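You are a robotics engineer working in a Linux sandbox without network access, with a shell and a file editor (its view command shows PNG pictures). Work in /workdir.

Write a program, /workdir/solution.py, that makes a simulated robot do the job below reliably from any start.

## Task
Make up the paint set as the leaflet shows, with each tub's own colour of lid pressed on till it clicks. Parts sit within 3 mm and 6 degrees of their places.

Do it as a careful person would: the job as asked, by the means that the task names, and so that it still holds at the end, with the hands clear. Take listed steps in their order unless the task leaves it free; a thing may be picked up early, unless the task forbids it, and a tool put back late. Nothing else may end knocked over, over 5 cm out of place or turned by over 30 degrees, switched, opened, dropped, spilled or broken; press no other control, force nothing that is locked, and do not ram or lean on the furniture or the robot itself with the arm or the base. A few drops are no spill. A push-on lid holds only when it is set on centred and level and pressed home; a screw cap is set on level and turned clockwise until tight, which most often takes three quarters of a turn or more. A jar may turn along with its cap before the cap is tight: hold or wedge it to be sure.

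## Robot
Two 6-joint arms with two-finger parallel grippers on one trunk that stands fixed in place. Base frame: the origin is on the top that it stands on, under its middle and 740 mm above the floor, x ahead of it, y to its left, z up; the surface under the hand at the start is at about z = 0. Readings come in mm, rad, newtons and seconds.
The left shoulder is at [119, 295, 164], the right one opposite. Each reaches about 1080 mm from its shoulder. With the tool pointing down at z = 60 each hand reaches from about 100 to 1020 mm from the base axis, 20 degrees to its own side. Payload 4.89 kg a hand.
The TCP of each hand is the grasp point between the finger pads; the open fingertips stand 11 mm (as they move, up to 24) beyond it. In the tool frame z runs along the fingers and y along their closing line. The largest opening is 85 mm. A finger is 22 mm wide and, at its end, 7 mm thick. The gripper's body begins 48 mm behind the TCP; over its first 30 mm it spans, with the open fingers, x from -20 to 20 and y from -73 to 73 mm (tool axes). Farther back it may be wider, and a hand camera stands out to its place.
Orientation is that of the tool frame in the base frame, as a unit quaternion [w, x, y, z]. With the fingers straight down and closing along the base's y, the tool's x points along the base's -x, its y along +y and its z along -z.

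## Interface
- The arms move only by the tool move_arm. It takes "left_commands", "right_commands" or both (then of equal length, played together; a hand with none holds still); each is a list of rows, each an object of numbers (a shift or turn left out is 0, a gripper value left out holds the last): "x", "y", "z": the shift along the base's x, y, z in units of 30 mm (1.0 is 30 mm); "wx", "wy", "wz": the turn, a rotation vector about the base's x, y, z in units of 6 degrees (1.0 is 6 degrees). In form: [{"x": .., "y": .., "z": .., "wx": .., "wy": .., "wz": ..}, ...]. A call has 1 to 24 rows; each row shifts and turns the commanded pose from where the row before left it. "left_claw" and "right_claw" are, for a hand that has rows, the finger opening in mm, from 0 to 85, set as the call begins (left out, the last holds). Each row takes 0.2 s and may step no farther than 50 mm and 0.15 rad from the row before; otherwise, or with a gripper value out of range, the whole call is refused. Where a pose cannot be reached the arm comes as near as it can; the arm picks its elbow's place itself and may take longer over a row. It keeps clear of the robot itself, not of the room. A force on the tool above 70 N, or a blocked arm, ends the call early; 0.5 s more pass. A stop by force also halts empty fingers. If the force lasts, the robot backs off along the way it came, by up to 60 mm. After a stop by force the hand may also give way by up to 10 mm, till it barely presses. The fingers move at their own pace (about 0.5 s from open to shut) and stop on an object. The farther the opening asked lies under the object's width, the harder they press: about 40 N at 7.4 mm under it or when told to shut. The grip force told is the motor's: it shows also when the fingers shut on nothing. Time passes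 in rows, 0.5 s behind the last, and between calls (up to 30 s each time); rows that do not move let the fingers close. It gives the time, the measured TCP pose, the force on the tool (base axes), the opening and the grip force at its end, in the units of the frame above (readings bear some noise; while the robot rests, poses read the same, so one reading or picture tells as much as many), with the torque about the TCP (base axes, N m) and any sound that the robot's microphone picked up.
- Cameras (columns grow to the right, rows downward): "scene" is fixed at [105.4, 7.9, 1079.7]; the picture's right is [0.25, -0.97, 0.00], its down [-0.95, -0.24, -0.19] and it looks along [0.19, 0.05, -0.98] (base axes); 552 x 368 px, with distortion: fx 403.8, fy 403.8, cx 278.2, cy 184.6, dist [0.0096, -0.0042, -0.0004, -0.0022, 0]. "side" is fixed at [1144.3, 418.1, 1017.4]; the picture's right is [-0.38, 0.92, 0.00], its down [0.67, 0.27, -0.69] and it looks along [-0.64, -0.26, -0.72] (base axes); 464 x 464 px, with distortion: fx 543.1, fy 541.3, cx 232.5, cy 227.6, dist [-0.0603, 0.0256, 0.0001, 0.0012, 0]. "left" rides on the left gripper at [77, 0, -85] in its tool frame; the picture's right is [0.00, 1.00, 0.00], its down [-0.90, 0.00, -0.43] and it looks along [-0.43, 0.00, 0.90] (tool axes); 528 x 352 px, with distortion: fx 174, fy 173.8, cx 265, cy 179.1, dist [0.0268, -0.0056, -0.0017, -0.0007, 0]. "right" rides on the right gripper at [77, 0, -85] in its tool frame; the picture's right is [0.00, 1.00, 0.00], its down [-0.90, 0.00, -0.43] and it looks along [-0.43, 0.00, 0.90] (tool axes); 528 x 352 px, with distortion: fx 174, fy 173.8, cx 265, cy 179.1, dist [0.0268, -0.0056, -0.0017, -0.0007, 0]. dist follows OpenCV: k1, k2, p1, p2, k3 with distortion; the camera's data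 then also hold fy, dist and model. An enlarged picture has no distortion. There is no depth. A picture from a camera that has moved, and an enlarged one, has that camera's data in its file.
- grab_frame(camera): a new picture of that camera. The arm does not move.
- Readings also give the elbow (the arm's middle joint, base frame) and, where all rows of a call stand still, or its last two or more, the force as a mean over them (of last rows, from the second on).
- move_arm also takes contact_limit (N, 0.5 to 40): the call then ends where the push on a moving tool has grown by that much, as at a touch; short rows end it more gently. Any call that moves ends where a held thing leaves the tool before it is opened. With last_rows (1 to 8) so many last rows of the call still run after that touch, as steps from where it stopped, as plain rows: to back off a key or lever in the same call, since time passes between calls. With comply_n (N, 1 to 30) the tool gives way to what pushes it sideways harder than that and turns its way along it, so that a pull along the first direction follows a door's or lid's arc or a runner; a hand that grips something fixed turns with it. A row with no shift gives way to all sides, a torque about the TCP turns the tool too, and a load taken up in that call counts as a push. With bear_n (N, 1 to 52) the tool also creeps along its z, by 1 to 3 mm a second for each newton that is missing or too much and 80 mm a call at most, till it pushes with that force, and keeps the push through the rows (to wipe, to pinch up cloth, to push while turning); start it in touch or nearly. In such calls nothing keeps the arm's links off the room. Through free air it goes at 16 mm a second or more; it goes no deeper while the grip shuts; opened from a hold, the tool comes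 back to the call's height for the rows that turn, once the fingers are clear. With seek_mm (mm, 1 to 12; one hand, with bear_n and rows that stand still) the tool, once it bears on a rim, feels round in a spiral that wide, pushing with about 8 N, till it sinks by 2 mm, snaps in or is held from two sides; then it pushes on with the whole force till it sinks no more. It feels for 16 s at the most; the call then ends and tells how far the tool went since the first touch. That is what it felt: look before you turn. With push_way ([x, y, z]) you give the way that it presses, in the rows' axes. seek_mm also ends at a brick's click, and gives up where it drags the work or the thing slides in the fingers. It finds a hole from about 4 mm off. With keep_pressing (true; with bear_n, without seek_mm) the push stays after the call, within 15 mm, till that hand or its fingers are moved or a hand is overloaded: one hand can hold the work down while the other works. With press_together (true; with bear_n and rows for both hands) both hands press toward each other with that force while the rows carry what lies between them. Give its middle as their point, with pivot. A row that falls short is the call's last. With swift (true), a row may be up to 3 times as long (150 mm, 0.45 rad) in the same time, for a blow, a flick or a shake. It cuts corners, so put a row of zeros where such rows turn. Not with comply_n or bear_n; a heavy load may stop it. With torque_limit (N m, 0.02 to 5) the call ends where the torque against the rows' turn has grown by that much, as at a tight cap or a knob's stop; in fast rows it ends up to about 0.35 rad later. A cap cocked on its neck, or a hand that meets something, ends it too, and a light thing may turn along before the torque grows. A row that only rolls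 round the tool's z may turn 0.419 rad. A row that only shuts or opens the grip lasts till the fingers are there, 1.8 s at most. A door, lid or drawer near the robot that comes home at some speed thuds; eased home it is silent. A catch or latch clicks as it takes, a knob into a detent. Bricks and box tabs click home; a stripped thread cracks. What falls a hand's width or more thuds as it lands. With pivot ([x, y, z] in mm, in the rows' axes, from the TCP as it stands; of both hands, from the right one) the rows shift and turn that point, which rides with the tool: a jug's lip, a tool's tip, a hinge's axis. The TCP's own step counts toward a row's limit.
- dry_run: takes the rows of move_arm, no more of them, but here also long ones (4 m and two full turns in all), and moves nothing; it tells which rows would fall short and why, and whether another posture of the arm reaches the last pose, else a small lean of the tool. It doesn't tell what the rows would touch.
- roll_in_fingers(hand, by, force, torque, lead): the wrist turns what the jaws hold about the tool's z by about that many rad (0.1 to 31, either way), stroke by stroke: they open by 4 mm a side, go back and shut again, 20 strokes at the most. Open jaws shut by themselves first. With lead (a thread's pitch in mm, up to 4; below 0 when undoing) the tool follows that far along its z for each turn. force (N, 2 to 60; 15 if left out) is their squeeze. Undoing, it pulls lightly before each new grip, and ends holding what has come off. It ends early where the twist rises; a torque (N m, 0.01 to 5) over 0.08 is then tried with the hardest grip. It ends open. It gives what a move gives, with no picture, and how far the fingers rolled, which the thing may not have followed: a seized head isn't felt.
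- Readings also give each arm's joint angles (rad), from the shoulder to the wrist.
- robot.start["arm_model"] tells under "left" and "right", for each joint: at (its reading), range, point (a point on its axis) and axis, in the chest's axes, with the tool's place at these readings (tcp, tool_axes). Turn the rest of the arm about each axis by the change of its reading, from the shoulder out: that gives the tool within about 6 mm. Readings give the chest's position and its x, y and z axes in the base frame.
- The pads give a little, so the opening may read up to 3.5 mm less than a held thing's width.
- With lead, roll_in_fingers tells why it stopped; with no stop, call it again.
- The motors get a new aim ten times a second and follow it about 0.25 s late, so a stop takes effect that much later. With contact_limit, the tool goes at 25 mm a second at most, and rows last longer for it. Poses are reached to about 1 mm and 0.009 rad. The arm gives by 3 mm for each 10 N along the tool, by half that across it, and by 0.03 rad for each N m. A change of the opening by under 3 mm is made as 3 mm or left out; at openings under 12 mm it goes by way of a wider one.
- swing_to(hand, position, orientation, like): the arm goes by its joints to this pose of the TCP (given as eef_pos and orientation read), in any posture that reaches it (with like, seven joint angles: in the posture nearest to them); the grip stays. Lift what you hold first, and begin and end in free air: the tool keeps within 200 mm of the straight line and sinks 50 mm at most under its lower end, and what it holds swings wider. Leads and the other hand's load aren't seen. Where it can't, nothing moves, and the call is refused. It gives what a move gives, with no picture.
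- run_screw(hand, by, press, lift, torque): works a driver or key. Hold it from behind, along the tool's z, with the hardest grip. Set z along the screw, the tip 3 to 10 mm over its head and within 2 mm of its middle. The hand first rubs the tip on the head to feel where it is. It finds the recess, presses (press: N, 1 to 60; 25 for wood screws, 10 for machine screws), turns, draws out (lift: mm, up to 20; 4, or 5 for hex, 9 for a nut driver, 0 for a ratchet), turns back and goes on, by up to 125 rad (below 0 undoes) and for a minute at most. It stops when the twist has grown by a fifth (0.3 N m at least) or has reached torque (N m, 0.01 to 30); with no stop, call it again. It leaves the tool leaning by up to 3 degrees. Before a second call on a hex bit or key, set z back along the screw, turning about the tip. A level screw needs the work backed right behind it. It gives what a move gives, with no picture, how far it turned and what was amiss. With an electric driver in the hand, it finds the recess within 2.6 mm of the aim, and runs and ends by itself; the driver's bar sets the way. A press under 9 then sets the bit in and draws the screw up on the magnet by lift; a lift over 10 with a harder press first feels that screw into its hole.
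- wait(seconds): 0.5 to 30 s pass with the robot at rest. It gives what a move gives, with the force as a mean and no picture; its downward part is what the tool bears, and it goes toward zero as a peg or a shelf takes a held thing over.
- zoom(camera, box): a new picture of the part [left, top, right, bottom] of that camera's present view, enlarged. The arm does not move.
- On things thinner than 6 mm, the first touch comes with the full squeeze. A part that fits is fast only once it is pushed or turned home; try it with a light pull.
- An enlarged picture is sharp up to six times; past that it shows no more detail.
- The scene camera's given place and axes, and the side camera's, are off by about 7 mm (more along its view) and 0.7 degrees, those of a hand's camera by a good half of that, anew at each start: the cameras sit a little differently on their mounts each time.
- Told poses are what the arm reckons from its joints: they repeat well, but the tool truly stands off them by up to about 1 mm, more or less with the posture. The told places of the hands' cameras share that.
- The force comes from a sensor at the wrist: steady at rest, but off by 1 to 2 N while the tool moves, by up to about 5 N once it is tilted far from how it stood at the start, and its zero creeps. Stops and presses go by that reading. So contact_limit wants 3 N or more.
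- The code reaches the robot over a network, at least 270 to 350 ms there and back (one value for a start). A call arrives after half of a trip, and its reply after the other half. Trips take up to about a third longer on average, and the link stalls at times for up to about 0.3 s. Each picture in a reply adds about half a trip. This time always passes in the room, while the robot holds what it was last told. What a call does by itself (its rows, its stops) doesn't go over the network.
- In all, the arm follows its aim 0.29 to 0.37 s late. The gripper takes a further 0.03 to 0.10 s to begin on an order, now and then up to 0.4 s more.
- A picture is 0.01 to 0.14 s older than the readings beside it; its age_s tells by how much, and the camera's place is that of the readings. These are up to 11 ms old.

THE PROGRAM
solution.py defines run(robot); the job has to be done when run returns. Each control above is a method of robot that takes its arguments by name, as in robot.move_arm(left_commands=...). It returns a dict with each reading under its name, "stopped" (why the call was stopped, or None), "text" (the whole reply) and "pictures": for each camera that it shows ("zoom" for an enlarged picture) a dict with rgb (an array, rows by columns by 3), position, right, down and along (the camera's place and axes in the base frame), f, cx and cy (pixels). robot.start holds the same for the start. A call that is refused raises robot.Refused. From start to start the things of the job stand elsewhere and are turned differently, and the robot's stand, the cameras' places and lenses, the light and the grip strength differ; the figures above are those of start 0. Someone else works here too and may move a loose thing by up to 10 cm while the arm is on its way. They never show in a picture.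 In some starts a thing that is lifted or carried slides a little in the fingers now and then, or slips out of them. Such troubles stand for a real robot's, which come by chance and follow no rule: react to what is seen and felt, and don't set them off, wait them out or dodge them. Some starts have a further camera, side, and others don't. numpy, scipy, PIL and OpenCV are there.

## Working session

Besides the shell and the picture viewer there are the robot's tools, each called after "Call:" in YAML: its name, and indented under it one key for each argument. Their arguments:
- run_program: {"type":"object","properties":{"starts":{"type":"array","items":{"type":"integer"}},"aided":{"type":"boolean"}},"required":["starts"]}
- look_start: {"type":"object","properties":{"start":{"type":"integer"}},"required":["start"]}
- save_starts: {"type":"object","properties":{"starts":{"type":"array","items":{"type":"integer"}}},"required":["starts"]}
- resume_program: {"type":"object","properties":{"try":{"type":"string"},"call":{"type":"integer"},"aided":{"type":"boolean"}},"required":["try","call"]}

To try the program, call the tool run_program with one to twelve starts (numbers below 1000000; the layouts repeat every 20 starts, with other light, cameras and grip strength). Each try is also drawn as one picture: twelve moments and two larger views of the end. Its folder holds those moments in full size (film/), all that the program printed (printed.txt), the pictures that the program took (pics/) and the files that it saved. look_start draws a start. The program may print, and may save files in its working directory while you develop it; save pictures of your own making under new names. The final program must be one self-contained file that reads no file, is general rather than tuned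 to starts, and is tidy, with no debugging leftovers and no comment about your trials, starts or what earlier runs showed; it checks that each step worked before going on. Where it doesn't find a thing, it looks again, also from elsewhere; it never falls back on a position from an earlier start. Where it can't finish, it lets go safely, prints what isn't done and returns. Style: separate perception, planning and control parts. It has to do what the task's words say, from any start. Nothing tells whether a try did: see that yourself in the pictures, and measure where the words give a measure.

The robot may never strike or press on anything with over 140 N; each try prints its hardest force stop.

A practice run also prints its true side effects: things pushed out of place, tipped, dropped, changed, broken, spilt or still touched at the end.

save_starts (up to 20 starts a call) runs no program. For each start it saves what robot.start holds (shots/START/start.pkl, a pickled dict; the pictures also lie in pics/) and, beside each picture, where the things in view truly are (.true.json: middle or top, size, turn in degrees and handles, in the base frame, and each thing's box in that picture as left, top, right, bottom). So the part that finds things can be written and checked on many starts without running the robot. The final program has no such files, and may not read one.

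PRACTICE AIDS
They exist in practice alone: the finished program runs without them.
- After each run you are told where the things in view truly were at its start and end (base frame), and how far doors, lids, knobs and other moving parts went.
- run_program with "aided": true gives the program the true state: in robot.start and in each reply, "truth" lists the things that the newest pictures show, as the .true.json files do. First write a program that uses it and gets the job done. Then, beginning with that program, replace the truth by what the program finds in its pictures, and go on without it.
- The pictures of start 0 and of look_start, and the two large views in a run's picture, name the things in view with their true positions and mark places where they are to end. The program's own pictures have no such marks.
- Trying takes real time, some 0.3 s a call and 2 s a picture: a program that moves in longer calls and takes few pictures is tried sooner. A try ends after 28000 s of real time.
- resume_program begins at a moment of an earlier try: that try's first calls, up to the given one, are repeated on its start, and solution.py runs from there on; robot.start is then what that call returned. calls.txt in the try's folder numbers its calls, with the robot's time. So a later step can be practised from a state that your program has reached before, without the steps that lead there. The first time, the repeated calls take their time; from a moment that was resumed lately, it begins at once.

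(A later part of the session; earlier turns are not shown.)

```bash
cd /workdir; wc -l src/*.py; cat dev/build.sh; cat src/a_model.py
```

```text
  444 src/a_model.py
  433 src/b_perception.py
  329 src/c_planning.py
  148 src/d_control.py
  473 src/e_job.py
 1827 total
#!/bin/bash
# build.sh [final]
cd /workdir; cat src/[a-e]_*.py > solution.py
[ "$1" = final ] || cat dev/trace.py $2 >> solution.py
python3 -c "import ast;ast.parse(open('/workdir/solution.py').read())"; wc -l solution.py
"""Make up the paint set: each tub into the ring of its colour, its lid clicked on, the brush into its socket.

Lengths are in mm, forces in N and angles in rad. Places are in the base frame unless said otherwise.
The parts of this file: geometry, models of the things and of the robot, perception, planning, control, the job.
"""
from contextlib import suppress
from dataclasses import dataclass
from functools import lru_cache
from itertools import chain, combinations, islice, product
from typing import NamedTuple

import cv2
import numpy as np
from scipy.optimize import least_squares
from scipy.spatial.transform import Rotation

# ======================================================================================================================
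# Geometry
# ======================================================================================================================

X, Y, Z = np.eye(3)
DEG = np.pi / 180


def norm(v):
    return np.linalg.norm(v, axis=-1)


def unit(v):
    return v / np.maximum(norm(v), 1e-12)[..., None]


def wrap(angle):
    return (angle + np.pi) % (2 * np.pi) - np.pi


def heading(angle):
    """The level unit vector at this angle from the x axis."""
    return np.stack([np.cos(angle), np.sin(angle), np.zeros_like(angle)], axis=-1)


def bearing(v):
    return np.arctan2(v[1], v[0])


def angle_between(a, b):
    return np.arccos(np.clip(unit(a) @ unit(b), -1, 1))


def rotation(vector):
    return Rotation.from_rotvec(vector).as_matrix()


def rotation_vector(matrix):
    return Rotation.from_matrix(matrix).as_rotvec()


def swing(a, b):
    """The rotation vector of the shortest turn from direction a to direction b."""
    axis = np.cross(a, b)
    return (unit(axis) if norm(axis) > 1e-9 else Y) * angle_between(a, b)


class Pose:
    """A frame: its origin p and its axes, the columns of R."""

    def __init__(self, p, R=np.eye(3)):
        self.p, self.R = np.array(p, float), R

    def __matmul__(self, other):
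        return Pose(self(other.p), self.R @ other.R)

    def __call__(self, points):
        return np.asarray(points) @ self.R.T + self.p

    def local(self, points):
        return (points - self.p) @ self.R

    def inverse(self):
        return Pose(-self.p @ self.R, self.R.T)

    def shifted(self, shift):
        return Pose(self.p + shift, self.R)

    def nudged(self, step, pivot=np.zeros(3)):
        """This frame shifted by step[:3] and turned by step[3:] about pivot, all in its own axes."""
        turn = rotation(step[3:])
        return self @ Pose(step[:3] + pivot - turn @ pivot, turn)

    @property
    def axis(self):
        return self.R[:, 2]

    @property
    def lean(self):
        return angle_between(self.axis, Z)


class Box(NamedTuple):
    pose: Pose
    half: np.ndarray

    @staticmethod
    def spanning(x, y, z):
        span = np.array([x, y, z], float)
        return Box(Pose(span.mean(1)), abs(span[:, 1] - span[:, 0]) / 2)

    def within(self, frame):
        return Box(frame @ self.pose, self.half)

    def grown(self, margin):
        return Box(self.pose, self.half + margin)

    def surface(self, spacing):
        """Points that cover the faces."""
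        grid = np.array(list(product(*(np.linspace(-1, 1, int(np.ceil(2 * h / spacing)) + 1) for h in self.half))))
        return self.pose(grid[abs(grid).max(1) == 1] * self.half)

    def distance(self, points):
        beyond = abs(self.pose.local(points)) - self.half
        return norm(np.maximum(beyond, 0)) + np.minimum(beyond.max(-1), 0)

    def hit(self, origin, rays):
        """How far each ray runs before it enters."""
        start, way = self.pose.local(origin), rays @ self.pose.R + 1e-12
        a, b = (-self.half - start) / way, (self.half - start) / way
        enter, leave = np.minimum(a, b).max(1), np.maximum(a, b).min(1)
        return np.where((0 < enter) & (enter < leave), enter, np.inf)


class Balls(NamedTuple):
    centres: np.ndarray
    radii: np.ndarray

    @staticmethod
    def along(*rods):
        """Balls that fill rods, each given as (one end, other end, radius)."""
        rows = [np.linspace([*a, r], [*b, r], int(norm(np.subtract(b, a)) / (0.8 * r)) + 2) for a, b, r in rods]
        rows = np.concatenate(rows)
        return Balls(rows[:, :3], rows[:, 3])

    @staticmethod
    def joined(groups):
        return Balls(*map(np.concatenate, zip(*groups)))

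    def grown(self, margin):
        return Balls(self.centres, self.radii + margin)

    def clearance(self, solids, floor=-np.inf):
        """The least gap to the solids; minus infinity where a ball reaches under the floor."""
        least = np.inf if (self.centres[:, 2] - np.maximum(self.radii, 0)).min() > floor else -np.inf
        for solid in solids:
            if least > -2:
                least = min(least, (solid.distance(self.centres) - self.radii).min())
        return least

    def distance(self, points):
        squares = (points ** 2).sum(1)[:, None] - 2 * points @ self.centres.T + (self.centres ** 2).sum(1)
        return (np.sqrt(np.maximum(squares, 0)) - self.radii).min(1)

    def hit(self, origin, rays):
        to = self.centres - origin
        along = rays @ to.T
        inside = self.radii ** 2 - (to ** 2).sum(1) + along ** 2
        enter = along - np.sqrt(np.maximum(inside, 0))
        return np.where((inside > 0) & (enter > 0), enter, np.inf).min(1)


# ======================================================================================================================
# Models of the things
# ======================================================================================================================

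RED, ORANGE, YELLOW, GREEN, BLUE, PURPLE, WOOD = range(7)
GREY, HIDDEN = -1, -2
NAMES = ('red', 'orange', 'yellow', 'green', 'blue', 'purple')
LEAFLET_ORDER = (YELLOW, ORANGE, RED, PURPLE, BLUE, GREEN)


class Shape:
    """A solid of revolution about z.

    Each row of its profile is (radius, height, whether the stretch from there to the next row is coloured).
    Each row of its hull is a cylinder (radius, from, to). It is gripped at the height grip, where it is width wide.
    """

    def __init__(self, profile, hull, grip=0.0, width=0.0):
        self.r, self.z, coloured = np.array(profile, float).T
        self.coloured = coloured[:-1] > 0
        self.hull, self.grip, self.width = hull, grip * Z, width
        self.height = self.z.max()
        self.middle = self.height / 2 * Z
        self.size = np.hypot(self.r, self.z - self.middle[2]).max()
        circle = heading(np.arange(16) * np.pi / 8)
        self.surface = np.concatenate([r * circle + z * Z for r, low, high in hull
                                       for z in np.linspace(low, high, int((high - low) / 14) + 2)])

    def lowest(self, pose):
        return pose(self.surface)[:, 2].min()

    def hit(self, origin, rays):
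        """How far each ray runs before it meets the surface, and whether that is coloured there."""
        dr, dz = np.diff(self.r), np.diff(self.z)
        length = np.hypot(dr, dz)
        dr, dz = dr / length, dz / length
        # Along a stretch of the profile, dz * radius = offset + slope * run.
        offset, slope = dz * self.r[:-1] + dr * (origin[2] - self.z[:-1]), dr * rays[:, 2:]
        sideways, inward = (rays[:, :2] ** 2).sum(1)[:, None], (rays[:, :2] @ origin[:2])[:, None]
        away = origin[:2] @ origin[:2]
        a, b = dz ** 2 * sideways - slope ** 2 + 1e-15, dz ** 2 * inward - offset * slope
        root = np.sqrt(np.maximum(b ** 2 - a * (dz ** 2 * away - offset ** 2), 0))
        run = np.stack([-b - root, -b + root]) / a
        r = np.sqrt(np.maximum(away + 2 * inward * run + sideways * run ** 2, 0)) - self.r[:-1]
        z = origin[2] + rays[:, 2:] * run - self.z[:-1]
        on = (abs(r * dz - z * dr) < 1e-3) & (abs(r * dr + z * dz - length / 2) <= length / 2) & (run > 0)
        run = np.where(on, run, np.inf).min(0)
        return run.min(1), self.coloured[run.argmin(1)]

    def contours(self, eye):
        """Points and tangents of all that may show as an edge from eye: the profile's circles and the flanks."""
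        circle = heading(np.arange(48) * np.pi / 24)
        points = [r * circle + z * Z for r, z in zip(self.r, self.z) if r > 0]
        tangents = [np.cross(Z, circle)] * len(points)
        for r0, r1, z0, z1 in zip(self.r, self.r[1:], self.z, self.z[1:]):
            grazing = (r0 + (r1 - r0) * (eye[2] - z0) / (z1 - z0)) / norm(eye[:2]) if abs(z1 - z0) > 5 else 1
            if abs(grazing) < 1:
                for out in heading(bearing(eye) + np.array([-1, 1]) * np.arccos(grazing)):
                    line = np.linspace(r0 * out + z0 * Z, r1 * out + z1 * Z, int(abs(z1 - z0) / 2) + 2)
                    points.append(line[1:-1])
                    tangents.append(unit(np.diff(line, axis=0))[1:])
        return np.concatenate(points), np.concatenate(tangents)


TUB = Shape([(0, 0, 1), (14.5, 0, 1), (15.4, 1, 1), (15.4, 21, 0), (15.5, 23, 0), (13.35, 23, 0), (13.35, 30, 0),
             (12.15, 30, 0), (12.15, 29.7, 1), (0, 29.7, 0)], hull=[(15.5, 0, 30)], grip=17, width=31)
LID = Shape([(0, 10, 1), (13.7, 10, 1), (13.7, 0, 1), (17, 0, 1), (16.9, 11.3, 1), (16.3, 12, 1), (0, 12, 0)],
            hull=[(17, 0, 12)], grip=6, width=34)
BRUSH = Shape([(0, 0, 1), (4.8, 0, 1), (6.5, 2, 1), (6.5, 83, 1), (5.05, 104, 0), (4.6, 125, 0), (5.5, 133, 0),
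               (1.5, 149, 0), (0, 149, 0)], hull=[(6.5, 0, 149)], grip=86, width=13)
BLOCK = Shape([(32, 0, 1), (32, 33.5, 1), (30.5, 35, 1), (8, 35, 1), (8, 8, 1), (0, 8, 0)], hull=[(32, 0, 35)])
RING = Shape([(20.35, 0, 1), (19.56, 9.9, 1), (17.3, 9.9, 1), (16.15, 9, 1), (16.15, 0, 0)], hull=[(20, 0, 10)])
SOCKET = Shape([(14.2, 0, 0), (11, 30, 0), (8.55, 30, 0), (7, 28.4, 0), (7, 0, 0)], hull=[(14, 0, 12), (13, 12, 30)])


class Body(NamedTuple):
    shape: Shape
    colour: int
    pose: Pose

    def within(self, frame):
        return Body(self.shape, self.colour, frame @ self.pose)

    @property
    def middle(self):
        return self.pose(self.shape.middle)

    def distance(self, points):
        local = self.pose.local(points)
        nearest = np.inf
        for radius, low, high in self.shape.hull:
            out, up = norm(local[:, :2]) - radius, abs(local[:, 2] - (low + high) / 2) - (high - low) / 2
            gap = np.hypot(np.maximum(out, 0), np.maximum(up, 0)) + np.minimum(np.maximum(out, up), 0)
            nearest = np.minimum(nearest, gap)
        return nearest


# The holder, in its own frame: the origin is on the table between the middle rings, x points to the socket's end.
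PLATE = Box.spanning((-93.5, 142.5), (-64, 64), (0, 8))
RING_SEATS = {colour: Pose([58 * (colour % 3 - 1), 30 if colour < GREEN else -30, 8]) for colour in LEAFLET_ORDER}
RINGS = [Body(RING, colour, seat) for colour, seat in RING_SEATS.items()]
BRUSH_SEAT = Pose([114, 30, 8])
CLOSED_LID = 23 * Z
BRUSH_IN_BLOCK = 8 * Z

# The leaflet's stand, in its own frame: the origin is the middle of the sheet's lower edge, x points to its back.
SHEET = Pose([0, 0, 3], rotation(30 * DEG * Y))
SHEET_HALF_WIDTH, SHEET_HEIGHT = 210, 303
STAND = Box.spanning((0, 100), (-SHEET_HALF_WIDTH, SHEET_HALF_WIDTH), (0, SHEET_HEIGHT)).within(SHEET)


@dataclass(eq=False)
class Thing:
    """A loose thing, and what is known of it."""
    name: str
    shape: Shape
    colour: int
    seat: Pose = None           # where it belongs, in the holder's frame
    base: 'Thing' = None        # the thing that has to be in place under it
    pose: Pose = None           # where it lies loose, if that is known
    hint: np.ndarray = None     # else, where it was last
    upset: bool = False         # it may lie any way, and on anything
    examined: bool = False      # it was seen from several sides, and has not been reached for since
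    placed: bool = False
    clicked: bool = False

    def at(self, pose):
        return Body(self.shape, self.colour, pose)


class World:
    """What is known of the table top."""

    def __init__(self):
        self.holder = self.stand = None
        self.strangers = []
        tubs = [Thing(f'{NAMES[c]} tub', TUB, c, RING_SEATS[c]) for c in LEAFLET_ORDER]
        lids = [Thing(f'{NAMES[t.colour]} lid', LID, t.colour, t.seat.shifted(CLOSED_LID), t) for t in tubs]
        self.brush, self.block = Thing('brush', BRUSH, WOOD, BRUSH_SEAT), Thing('brush block', BLOCK, WOOD)
        self.brush_in_block = True
        self.parts = tubs + lids + [self.brush]

    def fittings(self, without=None):
        """All that is on the holder, in its frame."""
        placed = [part.at(part.seat) for part in self.parts if part.placed and part is not without]
        return RINGS + [Body(SOCKET, GREY, BRUSH_SEAT)] + placed

    def loose(self, without=None):
        return [thing.at(thing.pose) for thing in self.parts + [self.block] if thing.pose and thing is not without]

    def bodies(self, without=None):
        return [body.within(self.holder) for body in self.fittings(without) if self.holder] + self.loose(without)

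    def obstacles(self, without=None):
        plate = [PLATE.within(self.holder)] if self.holder else []
        stand = [STAND.within(self.stand).grown(6)] if self.stand else []
        return self.bodies(without) + plate + stand + self.strangers + POST

    def missing(self):
        return [thing for thing in self.parts[:-1] + [self.block] if not (thing.pose or thing.placed)]

    def lose(self, thing, hint):
        """Note that the thing is somewhere near the hint, no one knows how."""
        thing.pose, thing.hint, thing.upset, thing.placed = None, hint, True, False

    def move(self, thing, pose):
        thing.pose, thing.hint = pose, None
        if thing is self.block and self.brush_in_block:
            self.brush.pose = pose.shifted(BRUSH_IN_BLOCK)


# ======================================================================================================================
# Model of the robot
# ======================================================================================================================

POST = [Balls.along(((0, 0, 0), (0, 0, 15), 52), ((0, 0, 50), (0, 0, 100), 26), ((0, 0, 100), (-200, 0, 900), 21)),
        Box.spanning((-120, 74), (-28, 28), (76, 102))]
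DOWN = np.diag([-1.0, 1.0, -1.0])
CAMERA_AXES = rotation(-25.5 * DEG * Y) @ rotation(90 * DEG * Z)
CAMERA = Pose([77, 0, -85], CAMERA_AXES)
WIDE_OPEN = 85


def tool_axes(yaw, pitch=0.0):
    """The axes of a tool that points down, turned by yaw; pitch raises the camera's side."""
    return rotation(yaw * Z) @ DOWN @ rotation(pitch * Y)


def fingertip(gap):
    """How far the fingers reach beyond the TCP."""
    return np.sqrt(57 ** 2 - (gap / 2 - 6) ** 2) - 32.9


def finger_boxes(gap):
    """Pads, finger backs and knuckles, in the tool frame."""
    tip = fingertip(gap)
    return [Box.spanning((-x, x), side * (gap / 2 + np.array(y)), tip - np.array(z)) for side in (-1, 1)
            for x, y, z in ((11, (0, 7.5), (0, 38)), (8, (7.5, 14), (8, 40)), (14, (0, 28), (34, 66)))]


PALM = Box.spanning((-20, 20), (-73, 73), (-78, -48))
HOUSINGS = [Box.spanning((-38, 38), (-38, 38), (-130, -72)), Box.spanning((-54, -30), (-22, 22), (-127, -63)),
            Box.spanning((40, 107), (-18, 18), (-128, -72))]


@lru_cache(maxsize=None)
def hand_skin(gap, snug):
    """Balls over the hand's surface, in the tool frame. Their radii are the room to be left; snug fingers may graze."""
    fingers = np.concatenate([box.surface(11) for box in finger_boxes(gap)])
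    rest = np.concatenate([box.surface(24) for box in [PALM] + HOUSINGS])
    rest = rest[(rest[:, 2] > -100) | (norm(rest[:, :2]) > 50)]
    back = fingertip(gap) - fingers[:, 2]
    room = np.clip(0.1 * back - 3.5, -0.6, 2) if snug else np.clip(0.1 * back + 1, 1, 5)
    return Balls(np.concatenate([fingers, rest]), np.concatenate([room, np.full(len(rest), 8.0)]))


class Arm:
    """The kinematics of one arm, with its elbow up."""
    SHOULDER_HEIGHT, UPPER_ARM, FOREARM, WRIST_OFFSET, WRIST_LENGTH, TOOL_LENGTH = 164, 425, 392, 134, 100, 242

    def __init__(self, side, foot):
        self.side, self.sign, self.foot = side, 1 if side == 'right' else -1, np.array([foot[0], foot[1], 0.0])

    def posture(self, tool):
        """The links as rods and the angle of the last joint; None where the tool's pose is out of reach."""
        wrist = tool.p - self.TOOL_LENGTH * tool.axis
        distance = norm((wrist - self.foot)[:2])
        if distance < self.WRIST_OFFSET + 40:
            return None
        pan = wrap(bearing(wrist - self.foot) - np.arcsin(self.sign * self.WRIST_OFFSET / distance))
        ahead, across = heading(pan), heading(pan + np.pi / 2)
        link = np.cross(tool.axis, across)
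        if norm(link) < 0.35 or abs(pan) > 2.93:
            return None
        link, aside = unit(link), self.sign * across
        shoulder, knuckle = self.foot + self.SHOULDER_HEIGHT * Z, wrist - self.WRIST_LENGTH * link
        out, up = (knuckle - shoulder) @ ahead, knuckle[2] - shoulder[2]
        span = np.hypot(out, up)
        if not 150 < span < self.UPPER_ARM + self.FOREARM - 6:
            return None
        rise = np.arctan2(up, out) + np.arccos((self.UPPER_ARM ** 2 + span ** 2 - self.FOREARM ** 2)
                                               / (2 * self.UPPER_ARM * span))
        elbow = shoulder + self.UPPER_ARM * (np.cos(rise) * ahead + np.sin(rise) * Z)
        roll = np.arctan2(link @ tool.R[:, 1], -link @ tool.R[:, 0])
        if abs(roll) > 2.95:
            return None
        forearm_end = knuckle - (self.WRIST_OFFSET - 7) * aside
        inner = [(self.foot, shoulder, 66), (shoulder, shoulder + 145 * aside, 64),
                 (shoulder + 138 * aside, elbow + 138 * aside, 52)]
        outer = [(elbow + 145 * aside, elbow + 7 * aside, 62), (elbow + 7 * aside, forearm_end, 44),
                 (forearm_end - 10 * aside, knuckle, 44), (knuckle - 15 * link, wrist, 44),
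                 (wrist - 15 * tool.axis, tool.p - 130 * tool.axis, 44)]
        return inner, outer, roll

    def links(self, tool):
        """Balls that fill the arm up to its wrist."""
        inner, outer, _ = self.posture(tool) or ([(self.foot, self.foot + 200 * Z, 200)], [], 0)
        return Balls.along(*inner, *outer[:-1])

    def solid(self, tool):
        """Balls that fill the arm and its hand."""
        rods = (((0, -45, -60), (0, 45, -60), 40), ((0, 0, -100), CAMERA.p, 38), ((0, -35, -5), (0, 35, -5), 28),
                ((0, 0, -100), (0, 0, -self.TOOL_LENGTH), 44))
        hand = Balls.along(*((tool(a), tool(b), radius) for a, b, radius in rods))
        return Balls.joined([self.links(tool), hand])

    def easy_pose(self, pan, reach, height):
        """The tool's pose when it points down, with the last joint in the middle of its range."""
        place = self.foot + reach * heading(pan) + self.sign * self.WRIST_OFFSET * heading(pan + np.pi / 2)
        return Pose(place + height * Z, tool_axes(pan))

    def parked(self):
        """A pose behind the arm's foot, where shoulder and elbow too are turned away from the work."""
        return self.easy_pose(-self.sign * 160 * DEG, 540, 280)
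```

```bash
cd /workdir; cat src/b_perception.py
```

```text
# ======================================================================================================================
# Perception
# ======================================================================================================================

# Each colour's hue and how far it may stray, in degrees.
HUES = {RED: (-2, 12), ORANGE: (19, 9), YELLOW: (49, 13), GREEN: (128, 38), BLUE: (-136, 18), PURPLE: (-93, 22),
        WOOD: (34, 15)}
LOOKALIKES = {WOOD: (ORANGE, YELLOW), ORANGE: (WOOD,), YELLOW: (WOOD,)}
WORK_ZONE = Box.spanning((-60, 760), (-620, 620), (-100, 200))

# How far a first guess may be off, along and about a thing's own axes.
ON_TABLE = np.array([10, 10, 0, 0, 0, 0])
HOLDER_ON_TABLE = np.array([10, 10, 0, 0, 0, 0.1])
IN_FINGERS = np.array([0.6, 0.4, 1.5, 0.005, 0.03, 0])
IN_SEAT = np.array([1, 1, 1.5, 0, 0, 0])
ANY_WAY = np.array([6, 6, 6, 0.3, 0.3, 0])
BLEED = 0.6             # pixels


class View:
    """A picture without distortion or colour cast, its camera's pose, and the screens that hide things in it."""

    def __init__(self, picture, pose, screens):
        self.pose, self.screens, self.f = pose, screens, picture['f']
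        self.centre = np.array([picture['cx'], picture['cy']])
        rgb = np.asarray(picture['rgb'], np.float32)
        if picture.get('dist') is not None:
            lens, ideal = (np.array([[self.f, 0, self.centre[0]], [0, fy, self.centre[1]], [0, 0, 1]])
                           for fy in (picture.get('fy', self.f), self.f))
            rgb = cv2.undistort(rgb, lens, np.asarray(picture['dist'], float), None, ideal)
        rgb = cv2.GaussianBlur(rgb, (0, 0), 0.7)
        sample = rgb[::4, ::4].reshape(-1, 3) + 1
        sample = sample[sample.max(1) > 0.6 * np.median(sample.max(1))]
        rgb = rgb / np.median(sample / sample.mean(1, keepdims=True), axis=0)
        warm, green = rgb[..., 0] - (rgb[..., 1] + rgb[..., 2]) / 2, 0.866 * (rgb[..., 1] - rgb[..., 2])
        self.grey, self.chroma, self.hue = rgb.mean(2), np.hypot(warm, green), np.degrees(np.arctan2(green, warm))
        self.saturation = self.chroma / (rgb.max(2) + 15)
        self.size = np.array(self.grey.shape[::-1])
        self.strengths = {}

    def strength(self, colour):
        """How much of this colour each pixel has."""
        if colour not in self.strengths:
            hue, stray = HUES[colour]
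            off = abs((self.hue - hue + 180) % 360 - 180)
            self.strengths[colour] = self.chroma * np.clip(0.5 + (stray - off) / 4, 0, 1)
        return self.strengths[colour]

    def mask(self, colour):
        return (self.strength(colour) > 0.5 * self.chroma) & (self.saturation > 0.21)

    def project(self, points, pose=None):
        local = (pose or self.pose).local(points)
        return self.centre + self.f * local[..., :2] / np.maximum(local[..., 2:], 1)

    def scale(self, points):
        """Pixels to the millimetre at these points."""
        return self.f / np.maximum(self.pose.local(points)[..., 2], 1)

    def rays(self, pixels):
        flat = (pixels - self.centre) / self.f
        return unit(np.concatenate([flat, np.ones_like(flat[..., :1])], axis=-1) @ self.pose.R.T)

    def at_height(self, pixel, height):
        ray = self.rays(pixel)
        return self.pose.p + ray * (height - self.pose.p[2]) / min(ray[2], -1e-3)

    def contains(self, pixels):
        return ((pixels > 2) & (pixels < self.size - 3)).all(-1)

    @staticmethod
    def sample(image, pixels):
        return cv2.remap(image.astype(np.float32), pixels.astype(np.float32), None, cv2.INTER_LINEAR)

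    def render(self, pixels, bodies, screens=True):
        """The distance and the colour that these pixels would show of the bodies."""
        rays = self.rays(pixels).reshape(-1, 3)
        depth, colours = np.full(len(rays), np.inf), np.full(len(rays), GREY)
        for body in bodies:
            to = body.middle - self.pose.p
            near = np.flatnonzero(to @ to - (rays @ to) ** 2 < body.shape.size ** 2)
            if len(near):
                run, coloured = body.shape.hit(body.pose.local(self.pose.p), rays[near] @ body.pose.R)
                first = run < depth[near]
                depth[near[first]], colours[near[first]] = run[first], np.where(coloured[first], body.colour, GREY)
        if screens:
            for screen in self.screens:
                colours[screen.hit(self.pose.p, rays) < depth] = HIDDEN
            colours[~self.contains(pixels).ravel()] = HIDDEN
        return depth.reshape(pixels.shape[:-1]), colours.reshape(pixels.shape[:-1])

    def blobs(self, colour):
        """The middles of the patches of this colour over the table, with their widths."""
        _, _, stats, _ = cv2.connectedComponentsWithStats(self.mask(colour).astype(np.uint8))
        found = []
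        for left, top, width, height, area in stats[1:][stats[1:, 4] >= 12]:
            pixel = np.array([left + (width - 1) / 2, top + (height - 1) / 2])
            point = self.at_height(pixel, 16)
            scale = self.scale(point)
            steep = self.rays(pixel)[2] < -0.5
            if steep and area > 50 * scale ** 2 and WORK_ZONE.distance(point) < 0:
                found.append((point, max(width, height) / scale))
        return found


# ---- Fine places, from the edges of coloured surfaces ----------------------------------------------------------------

class Edges(NamedTuple):
    """Points of a model, and the edges that a view shows for them."""
    view: View
    points: np.ndarray
    pixels: np.ndarray
    normals: np.ndarray
    scales: np.ndarray
    expected: int

    def misfit(self, frame, camera=None):
        return ((self.view.project(frame(self.points), camera) - self.pixels) * self.normals).sum(1) / self.scales

    def agreeing(self, frame, camera=None):
        return int((abs(self.misfit(frame, camera)) < 0.35 + 0.6 / self.scales).sum())


class Fit(NamedTuple):
    pose: Pose
    support: float      # the share of the expected edge points that the pictures bear out
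    edges: list


def trace_edges(view, frame, members, others, reach):
    """Look for the members' colour edges within reach of where they would show if their frame stood at frame."""
    bodies = [member.within(frame) for member in members]
    points, tangents, colours = [], [], []
    for body in bodies:
        local, along = body.shape.contours(body.pose.local(view.pose.p))
        points.append(body.pose(local))
        tangents.append(along @ body.pose.R.T)
        colours.append(np.full(len(local), body.colour))
    points, tangents, colours = map(np.concatenate, (points, tangents, colours))
    pixels, scales = view.project(points), view.scale(points)
    normals = unit(view.project(points + 0.1 * tangents) - pixels)[:, ::-1] * [1, -1]

    across = np.array([-0.8, -0.06, 0.06, 0.8])[:, None, None]
    depth, shown = view.render(pixels + across * scales[:, None] * normals, bodies + others)
    own = shown == colours
    clean = (own[0] == own[1]) & (own[1] != own[2]) & (own[2] == own[3]) & (shown != HIDDEN).all(0) & (colours >= 0)
    clean &= abs(depth[1:3].min(0) - norm(points - view.pose.p)) < 2.5
    normals = np.where(own[0][:, None], normals, -normals)
    points, pixels, normals, scales, colours = (a[clean] for a in (points, pixels, normals, scales, colours))
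    if not len(points):
        return Edges(view, points, pixels, normals, scales, 0)

    half = max(reach * np.median(scales), 1.5)
    step = max(0.5, half / 40)
    offsets = np.arange(-np.ceil(half / step) - 3, np.ceil(half / step) + 4) * step
    lines = pixels[:, None] + normals[:, None] * offsets[:, None]
    strength = np.zeros(lines.shape[:2])
    for colour in set(colours):
        strength[colours == colour] = view.sample(view.strength(colour), lines[colours == colour])
    # The compressed strength picks the border of the colour and not of its shading; the plain one then places it.
    compressed = strength / (strength + 30)
    fall = compressed[:, 1:-5] - compressed[:, 5:-1]
    chosen, rows = fall.argmax(1) + 3, np.arange(len(fall))
    slope = np.maximum(strength[:, :-1] - strength[:, 1:], 0) ** 2
    weights = slope * (abs(np.arange(slope.shape[1]) + 1 - chosen[:, None]) <= 4)
    offset = weights @ (offsets[:-1] + step / 2) / (weights.sum(1) + 1e-9)
    found = fall[rows, chosen - 3] > 0.09
    return Edges(view, frame.local(points[found]), (pixels + normals * offset[:, None])[found], normals[found],
                 scales[found], len(points))


def softened(misfit, scale):
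    """A misfit whose square grows only slowly beyond the scale."""
    return np.sign(misfit) * scale * np.sqrt(np.log1p((misfit / scale) ** 2))


def fit_frame(views, guess, members, others, spread, reaches=(5, 2.5, 1.2), pivot=np.zeros(3)):
    """Move the frame of a rigid group of bodies until their edges lie on those in the pictures.

    Blur makes a colour seem to swell or shrink by a fraction of a pixel; that is found along with the frame.
    """
    free = spread > 0

    def frame(x):
        step = np.zeros(6)
        step[free] = x[1:] * spread[free]
        return guess.nudged(step, pivot)

    def misfit(x, reach):
        misfits = np.concatenate([e.misfit(frame(x)) + BLEED * x[0] / e.scales for e in edges])
        return np.concatenate([softened(misfits, reach / 5), 0.4 * x])

    x, edges = np.zeros(1 + free.sum()), []
    for reach in reaches:
        edges = [trace_edges(view, frame(x), members, others, reach) for view in views]
        x = least_squares(misfit, x, args=[reach], max_nfev=25).x
    edges = [e._replace(pixels=e.pixels - BLEED * x[0] * e.normals) for e in edges]
    expected = sum(e.expected for e in edges)
    return Fit(frame(x), sum(e.agreeing(frame(x)) for e in edges) / max(expected, 16), edges)


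def fit_thing(views, thing, guess, others, spread, reaches=(5, 2.5, 1.2)):
    return fit_frame(views, guess, [thing.at(Pose(np.zeros(3)))], others, spread, reaches, thing.shape.grip)


def fit_level(views, thing, guess, others):
    """Fit a thing whose height and lean are known."""
    frame = Pose(guess(thing.shape.middle))
    spread = ON_TABLE + np.array([0, 0, 0, 0, 0, 0.1]) * thing.upset
    fit = fit_frame(views, frame, [thing.at(frame.inverse() @ guess)], others, spread, reaches=(3, 1.5, 1.2))
    return fit._replace(pose=fit.pose @ frame.inverse() @ guess)


# ---- Rough places, from the outlines of coloured patches -------------------------------------------------------------

class Patch:
    """A square of a view round a point, sampled evenly: which samples have a colour, and which may be trusted."""

    def __init__(self, view, point, colour, others, size, reach):
        self.view, self.colour, self.point = view, colour, point
        self.pitch = max(size / 24, 1.0)
        self.margin = int(reach / self.pitch) + 1
        count = int(1.25 * size / self.pitch) + 5 + self.margin
        line = np.arange(-count, count + 1) * self.pitch * view.scale(point)
        self.pixels = view.project(point) + np.stack(np.meshgrid(line, line), axis=-1)
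        depth, shown = view.render(self.pixels, others)
        alike = np.isin(shown, (colour, *LOOKALIKES.get(colour, ())))
        taken = cv2.dilate(alike.astype(np.uint8), np.ones((5, 5), np.uint8)) > 0
        self.open = ~(taken | (shown == HIDDEN) | (depth < norm(point - view.pose.p) - 5))
        self.coloured = (view.sample(view.mask(colour), self.pixels) > 0.5) & self.open

    def match(self, body):
        """Slide the body's outline over the patch. Gives the overlap's worth and quality, and the body's pixel."""
        inner = self.pixels[self.margin:-self.margin, self.margin:-self.margin]
        outline = (self.view.render(inner, [body], screens=False)[1] == self.colour).astype(np.float32)
        wider = cv2.dilate(outline, np.ones((9, 9), np.uint8))
        both, visible, nearby = (cv2.matchTemplate(image.astype(np.float32), template, cv2.TM_CCORR) for
                                 image, template in ((self.coloured, outline), (self.open, outline),
                                                     (self.coloured, wider)))
        worth = np.where(visible > max(0.4 * outline.sum(), 20), 3 * both - visible - nearby, -1e6)
        best = np.unravel_index(worth.argmax(), worth.shape)
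        quality = both[best] / (visible[best] + nearby[best] - both[best]) if worth[best] > -1e6 else np.nan
        shift = self.pixels[best] - inner[0, 0]
        return worth[best] * self.pitch ** 2, quality, self.view.project(body.middle) + shift


def spot(view, body, others, reach):
    """Look for a body near its place, at its height. Gives worth, quality (nan if it cannot be seen) and pose."""
    pixel = view.project(body.middle)
    if not view.contains(pixel) or view.rays(pixel)[2] > -0.55:
        return -np.inf, np.nan, body.pose
    worth, quality, pixel = Patch(view, body.middle, body.colour, others, body.shape.size, reach).match(body)
    return worth, quality, body.pose.shifted(view.at_height(pixel, body.middle[2]) - body.middle)


def locate_holder(views, world, spread=HOLDER_ON_TABLE, also=()):
    """The fit of the holder: where it was, or else wherever its pattern of colours shows. None if it is not seen."""
    def fit(guess):
        others = [body.within(guess) for body in world.fittings()[len(RINGS):]] + world.loose() + list(also)
        return fit_frame(views, guess, RINGS, others, spread, reaches=(7, 3.5, 1.5, 1.2))

    if world.holder:
        found = fit(world.holder)
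        if found.support > 0.6:
            return found
    blobs = [(colour, point) for view in views for colour in RING_SEATS for point, width in view.blobs(colour)
             if 18 < width < 75]
    guesses = []
    for (c0, p0), (c1, p1) in combinations(blobs, 2):
        seen, true = p1 - p0, RING_SEATS[c1].p - RING_SEATS[c0].p
        if c0 != c1 and abs(norm(seen) - norm(true)) < 12:
            turn = rotation((bearing(seen) - bearing(true)) * Z)
            guess = Pose(((p0 + p1) / 2 - turn @ (RING_SEATS[c0].p + true / 2)) * [1, 1, 0], turn)
            misses = [min([norm((point - guess(seat.p))[:2]) for c, point in blobs if c == colour] + [16])
                      for colour, seat in RING_SEATS.items()]
            guesses.append((sum(misses), sum(miss < 16 for miss in misses), guess))
    for _, matched, guess in sorted(guesses, key=lambda entry: entry[0])[:4]:
        if matched >= 3:
            found = fit(guess)
            if found.support > 0.55:
                return found
    return None


def locate_loose(views, world, reach=12):
    """Bring the places of the loose things up to date, as far as these views show them standing on the table."""
    def best(thing, poses, reach):
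        others = [] if thing is world.block and world.brush_in_block else world.bodies(without=thing)
        found = [spot(view, thing.at(pose), others, reach) for view, pose in poses]
        return max(found, key=lambda entry: entry[0], default=(-np.inf, np.nan, None))

    missing = [thing for thing in world.missing() if not thing.upset]
    for thing in world.parts[:-1] + [world.block]:
        if thing.pose and not thing.upset:
            _, quality, pose = best(thing, [(view, thing.pose) for view in views], reach)
            if quality > 0.6:
                world.move(thing, pose)
            elif not quality > 0.4:
                missing.append(thing)
    blobs = {colour: [(view, point) for view in views for point, width in view.blobs(colour) if width < 130]
             for colour in {thing.colour for thing in missing}}
    found = []
    for thing in missing:
        near = [(view, Pose(point * [1, 1, 0])) for view, point in blobs[thing.colour]
                if not thing.pose or norm(point - thing.pose.p) < 150]
        found.append((*best(thing, near, 16), thing))
    for _, _, pose, thing in sorted((entry for entry in found if entry[1] > 0.68), key=lambda entry: -entry[1]):
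        if all(norm((body.pose.p - pose.p)[:2]) > 24 for body in world.loose(without=thing) if body.shape is not BRUSH):
            world.move(thing, pose)


def locate_strays(views, world, colours=HUES):
    """Patches of colour that no known thing accounts for, largest first: (area, colour, place)."""
    strays = []
    for view, colour in product(views, colours):
        for point, width in view.blobs(colour):
            patch = Patch(view, point, colour, world.bodies(), min(width, 170) / 2, 0)
            solid = cv2.morphologyEx(patch.coloured.astype(np.uint8), cv2.MORPH_OPEN, np.ones((3, 3), np.uint8)) > 0
            if solid.sum() * patch.pitch ** 2 > 70:
                strays.append((solid.sum() * patch.pitch ** 2, colour, view.at_height(patch.pixels[solid].mean(0), 16)))
    return sorted(strays, key=lambda entry: -entry[0])


def overlap(view, body, others):
    """How well the body's colour, as it would show, and that in the picture cover each other; nan if it is hidden."""
    patch = Patch(view, body.middle, body.colour, others, body.shape.size, 0)
    outline = view.render(patch.pixels, others + [body])[1] == body.colour
    outline &= patch.open
    wider = cv2.dilate(outline.astype(np.uint8), np.ones((9, 9), np.uint8)) > 0
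    either = (outline | patch.coloured & wider).sum()
    return (outline & patch.coloured).sum() / either if outline.sum() > 30 else np.nan


def right_way_round(views, lid, pose, others):
    """The pose or its reverse: a lid's outline is the same both ways, but its open face has a bright rim."""
    circle, doubt = heading(np.arange(36) * np.pi / 18), 0
    for view in views:
        facing = unit(view.pose.p - pose(lid.shape.middle)) @ pose.axis
        face = lid.shape.middle * (2 if facing > 0 else 0)
        pixels = view.project(pose(np.array([15.3 * circle, 11.5 * circle]) + face))
        seen = (view.render(pixels, others + [lid.at(pose)])[1] == lid.colour).all(0)
        if abs(facing) > 0.3 and seen.sum() > 12:
            rim, inside = view.sample(view.grey, pixels)[:, seen]
            hollow = np.mean(abs(np.log((inside + 5) / (rim + 5))))
            doubt += facing * (min(hollow, 0.36) - 0.18)
    return pose.nudged(np.array([0, 0, 0, np.pi, 0, 0]), lid.shape.middle) if doubt > 0 else pose


def solve_pose(views, part, hint, others):
    """The pose of a part that may lie any way near the hint, from views of several sides; None if nothing fits."""
    shape = part.shape
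    patches = [Patch(view, hint, part.colour, others, shape.size, 22 + 0.3 * shape.size) for view in views]
    leans = np.array([0, 30, 60, 80, 90, 100, 120, 150, 180]) * DEG
    guesses = []
    for lean in leans:
        for way in np.linspace(0, 2 * np.pi, int(np.sin(lean) * (48 if shape is BRUSH else 18)) + 1, endpoint=False):
            axes = rotation(way * Z) @ rotation(lean * Y)
            body = part.at(Pose(hint - axes @ shape.middle, axes))
            matches = [patch.match(body) for patch in patches]
            rays = [(view.pose.p, view.rays(m[2]), m[0]) for view, m in zip(views, matches) if m[1] > 0]
            if len(rays) >= 2:
                across = [np.eye(3) - np.outer(ray, ray) for _, ray, _ in rays]
                middle = np.linalg.solve(sum(across), sum(a @ eye for a, (eye, _, _) in zip(across, rays)))
                miss = max(norm(a @ (middle - eye)) for a, (eye, _, _) in zip(across, rays))
                worth = sum(worth for _, _, worth in rays)
                guesses.append((worth - 0.03 * miss * abs(worth), body.pose.shifted(middle - hint)))
    results = []
    for _, guess in sorted(guesses, key=lambda entry: -entry[0])[:8]:
        fit = fit_thing(views, part, guess, others, ANY_WAY, reaches=(6, 4, 2, 1.2))
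        covers = [c for c in (overlap(view, part.at(fit.pose), others) for view in views) if c >= 0]
        if covers and shape.lowest(fit.pose) > -4:
            results.append((fit.support + np.mean(covers), fit.pose))
    score, pose = max(results, key=lambda entry: entry[0], default=(0, None))
    if score < 1.1:
        return None
    if shape is not BRUSH and shape.lowest(pose) < 2.5:
        pose = pose.shifted(-shape.lowest(pose) * Z)
    return right_way_round(views, part, pose, others) if shape is LID else pose


def is_near(part, pose, seat):
    """Whether a part that is seen at this pose can be in its seat."""
    miss = norm(pose(part.shape.grip) - seat(part.shape.grip))
    return miss < (9 if part.shape is BRUSH else 5) and pose.lean < 12 * DEG


def locate_stand(view):
    """The pose of the leaflet's stand, from its bright sheet against the table; None if that is not seen."""
    zone = np.array(list(product(np.linspace(150, 450, 12), np.linspace(-350, 350, 24), [0])))
    table = np.median(view.sample(view.grey, view.project(zone)[None]))
    bright = np.clip((view.grey / table - 1.15) / 0.25, 0, 1)
    lower = [((0, y, 0), Z) for y in np.linspace(-190, 190, 14)]
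    sides = [((0, side * SHEET_HALF_WIDTH, z), -side * Y) for side in (-1, 1) for z in np.linspace(20, 200, 7)]
    border, inward = np.array(lower + sides, float).transpose(1, 0, 2)

    def search(xs, ys, yaws, depth):
        places, results = np.array(list(product(xs, ys, [0]))), []
        for yaw in yaws:
            turn = rotation(yaw * Z)
            inside, outside = (view.project(places[:, None] + SHEET(border + way * inward) @ turn.T)
                               for way in (depth, -depth))
            step = view.sample(bright, inside) - view.sample(bright, outside)
            score = (step * (view.contains(inside) & view.contains(outside))).sum(1)
            top = score >= score.max() - 0.3
            results.append((score.max(), *np.median(places[top], axis=0)[:2], yaw))
        return max(results)

    _, x, y, yaw = search(np.arange(300, 720, 8), np.arange(-450, 450, 8), np.arange(-24, 25, 3) * DEG, 14)
    around = np.arange(-16, 17, 1.5)
    score, x, y, yaw = search(x + around, y + around, yaw + np.arange(-4, 4.1, 0.5) * DEG, 5)
    return Pose([x, y, 0], rotation(yaw * Z)) if score > 10 else None


def calibrate(tools, fits, mount):
    """The camera's pose in the tool frame, the holder's pose and the worst support, from several views of it."""
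    guess = fits[0].pose
    guess = Pose(guess.p * [1, 1, 0], rotation(bearing(guess.R[:, 0]) * Z))
    spread = np.array([6, 6, 6, 0.01, 0.01, 0.01])

    def poses(x):
        return mount.nudged(x[:6] * spread), guess.nudged(np.array([x[6], x[7], 0, 0, 0, x[8] / 100]))

    def misfit(x):
        camera, holder = poses(x)
        return np.concatenate([fit.edges[0].misfit(holder, tool @ camera) for tool, fit in zip(tools, fits)]
                              + [2 * x[:6]])

    x = least_squares(misfit, np.zeros(9), loss='soft_l1', f_scale=0.4).x
    camera, holder = poses(x)
    worst = max(np.median(abs(fit.edges[0].misfit(holder, tool @ camera))) for tool, fit in zip(tools, fits))
    return camera, holder, worst
```

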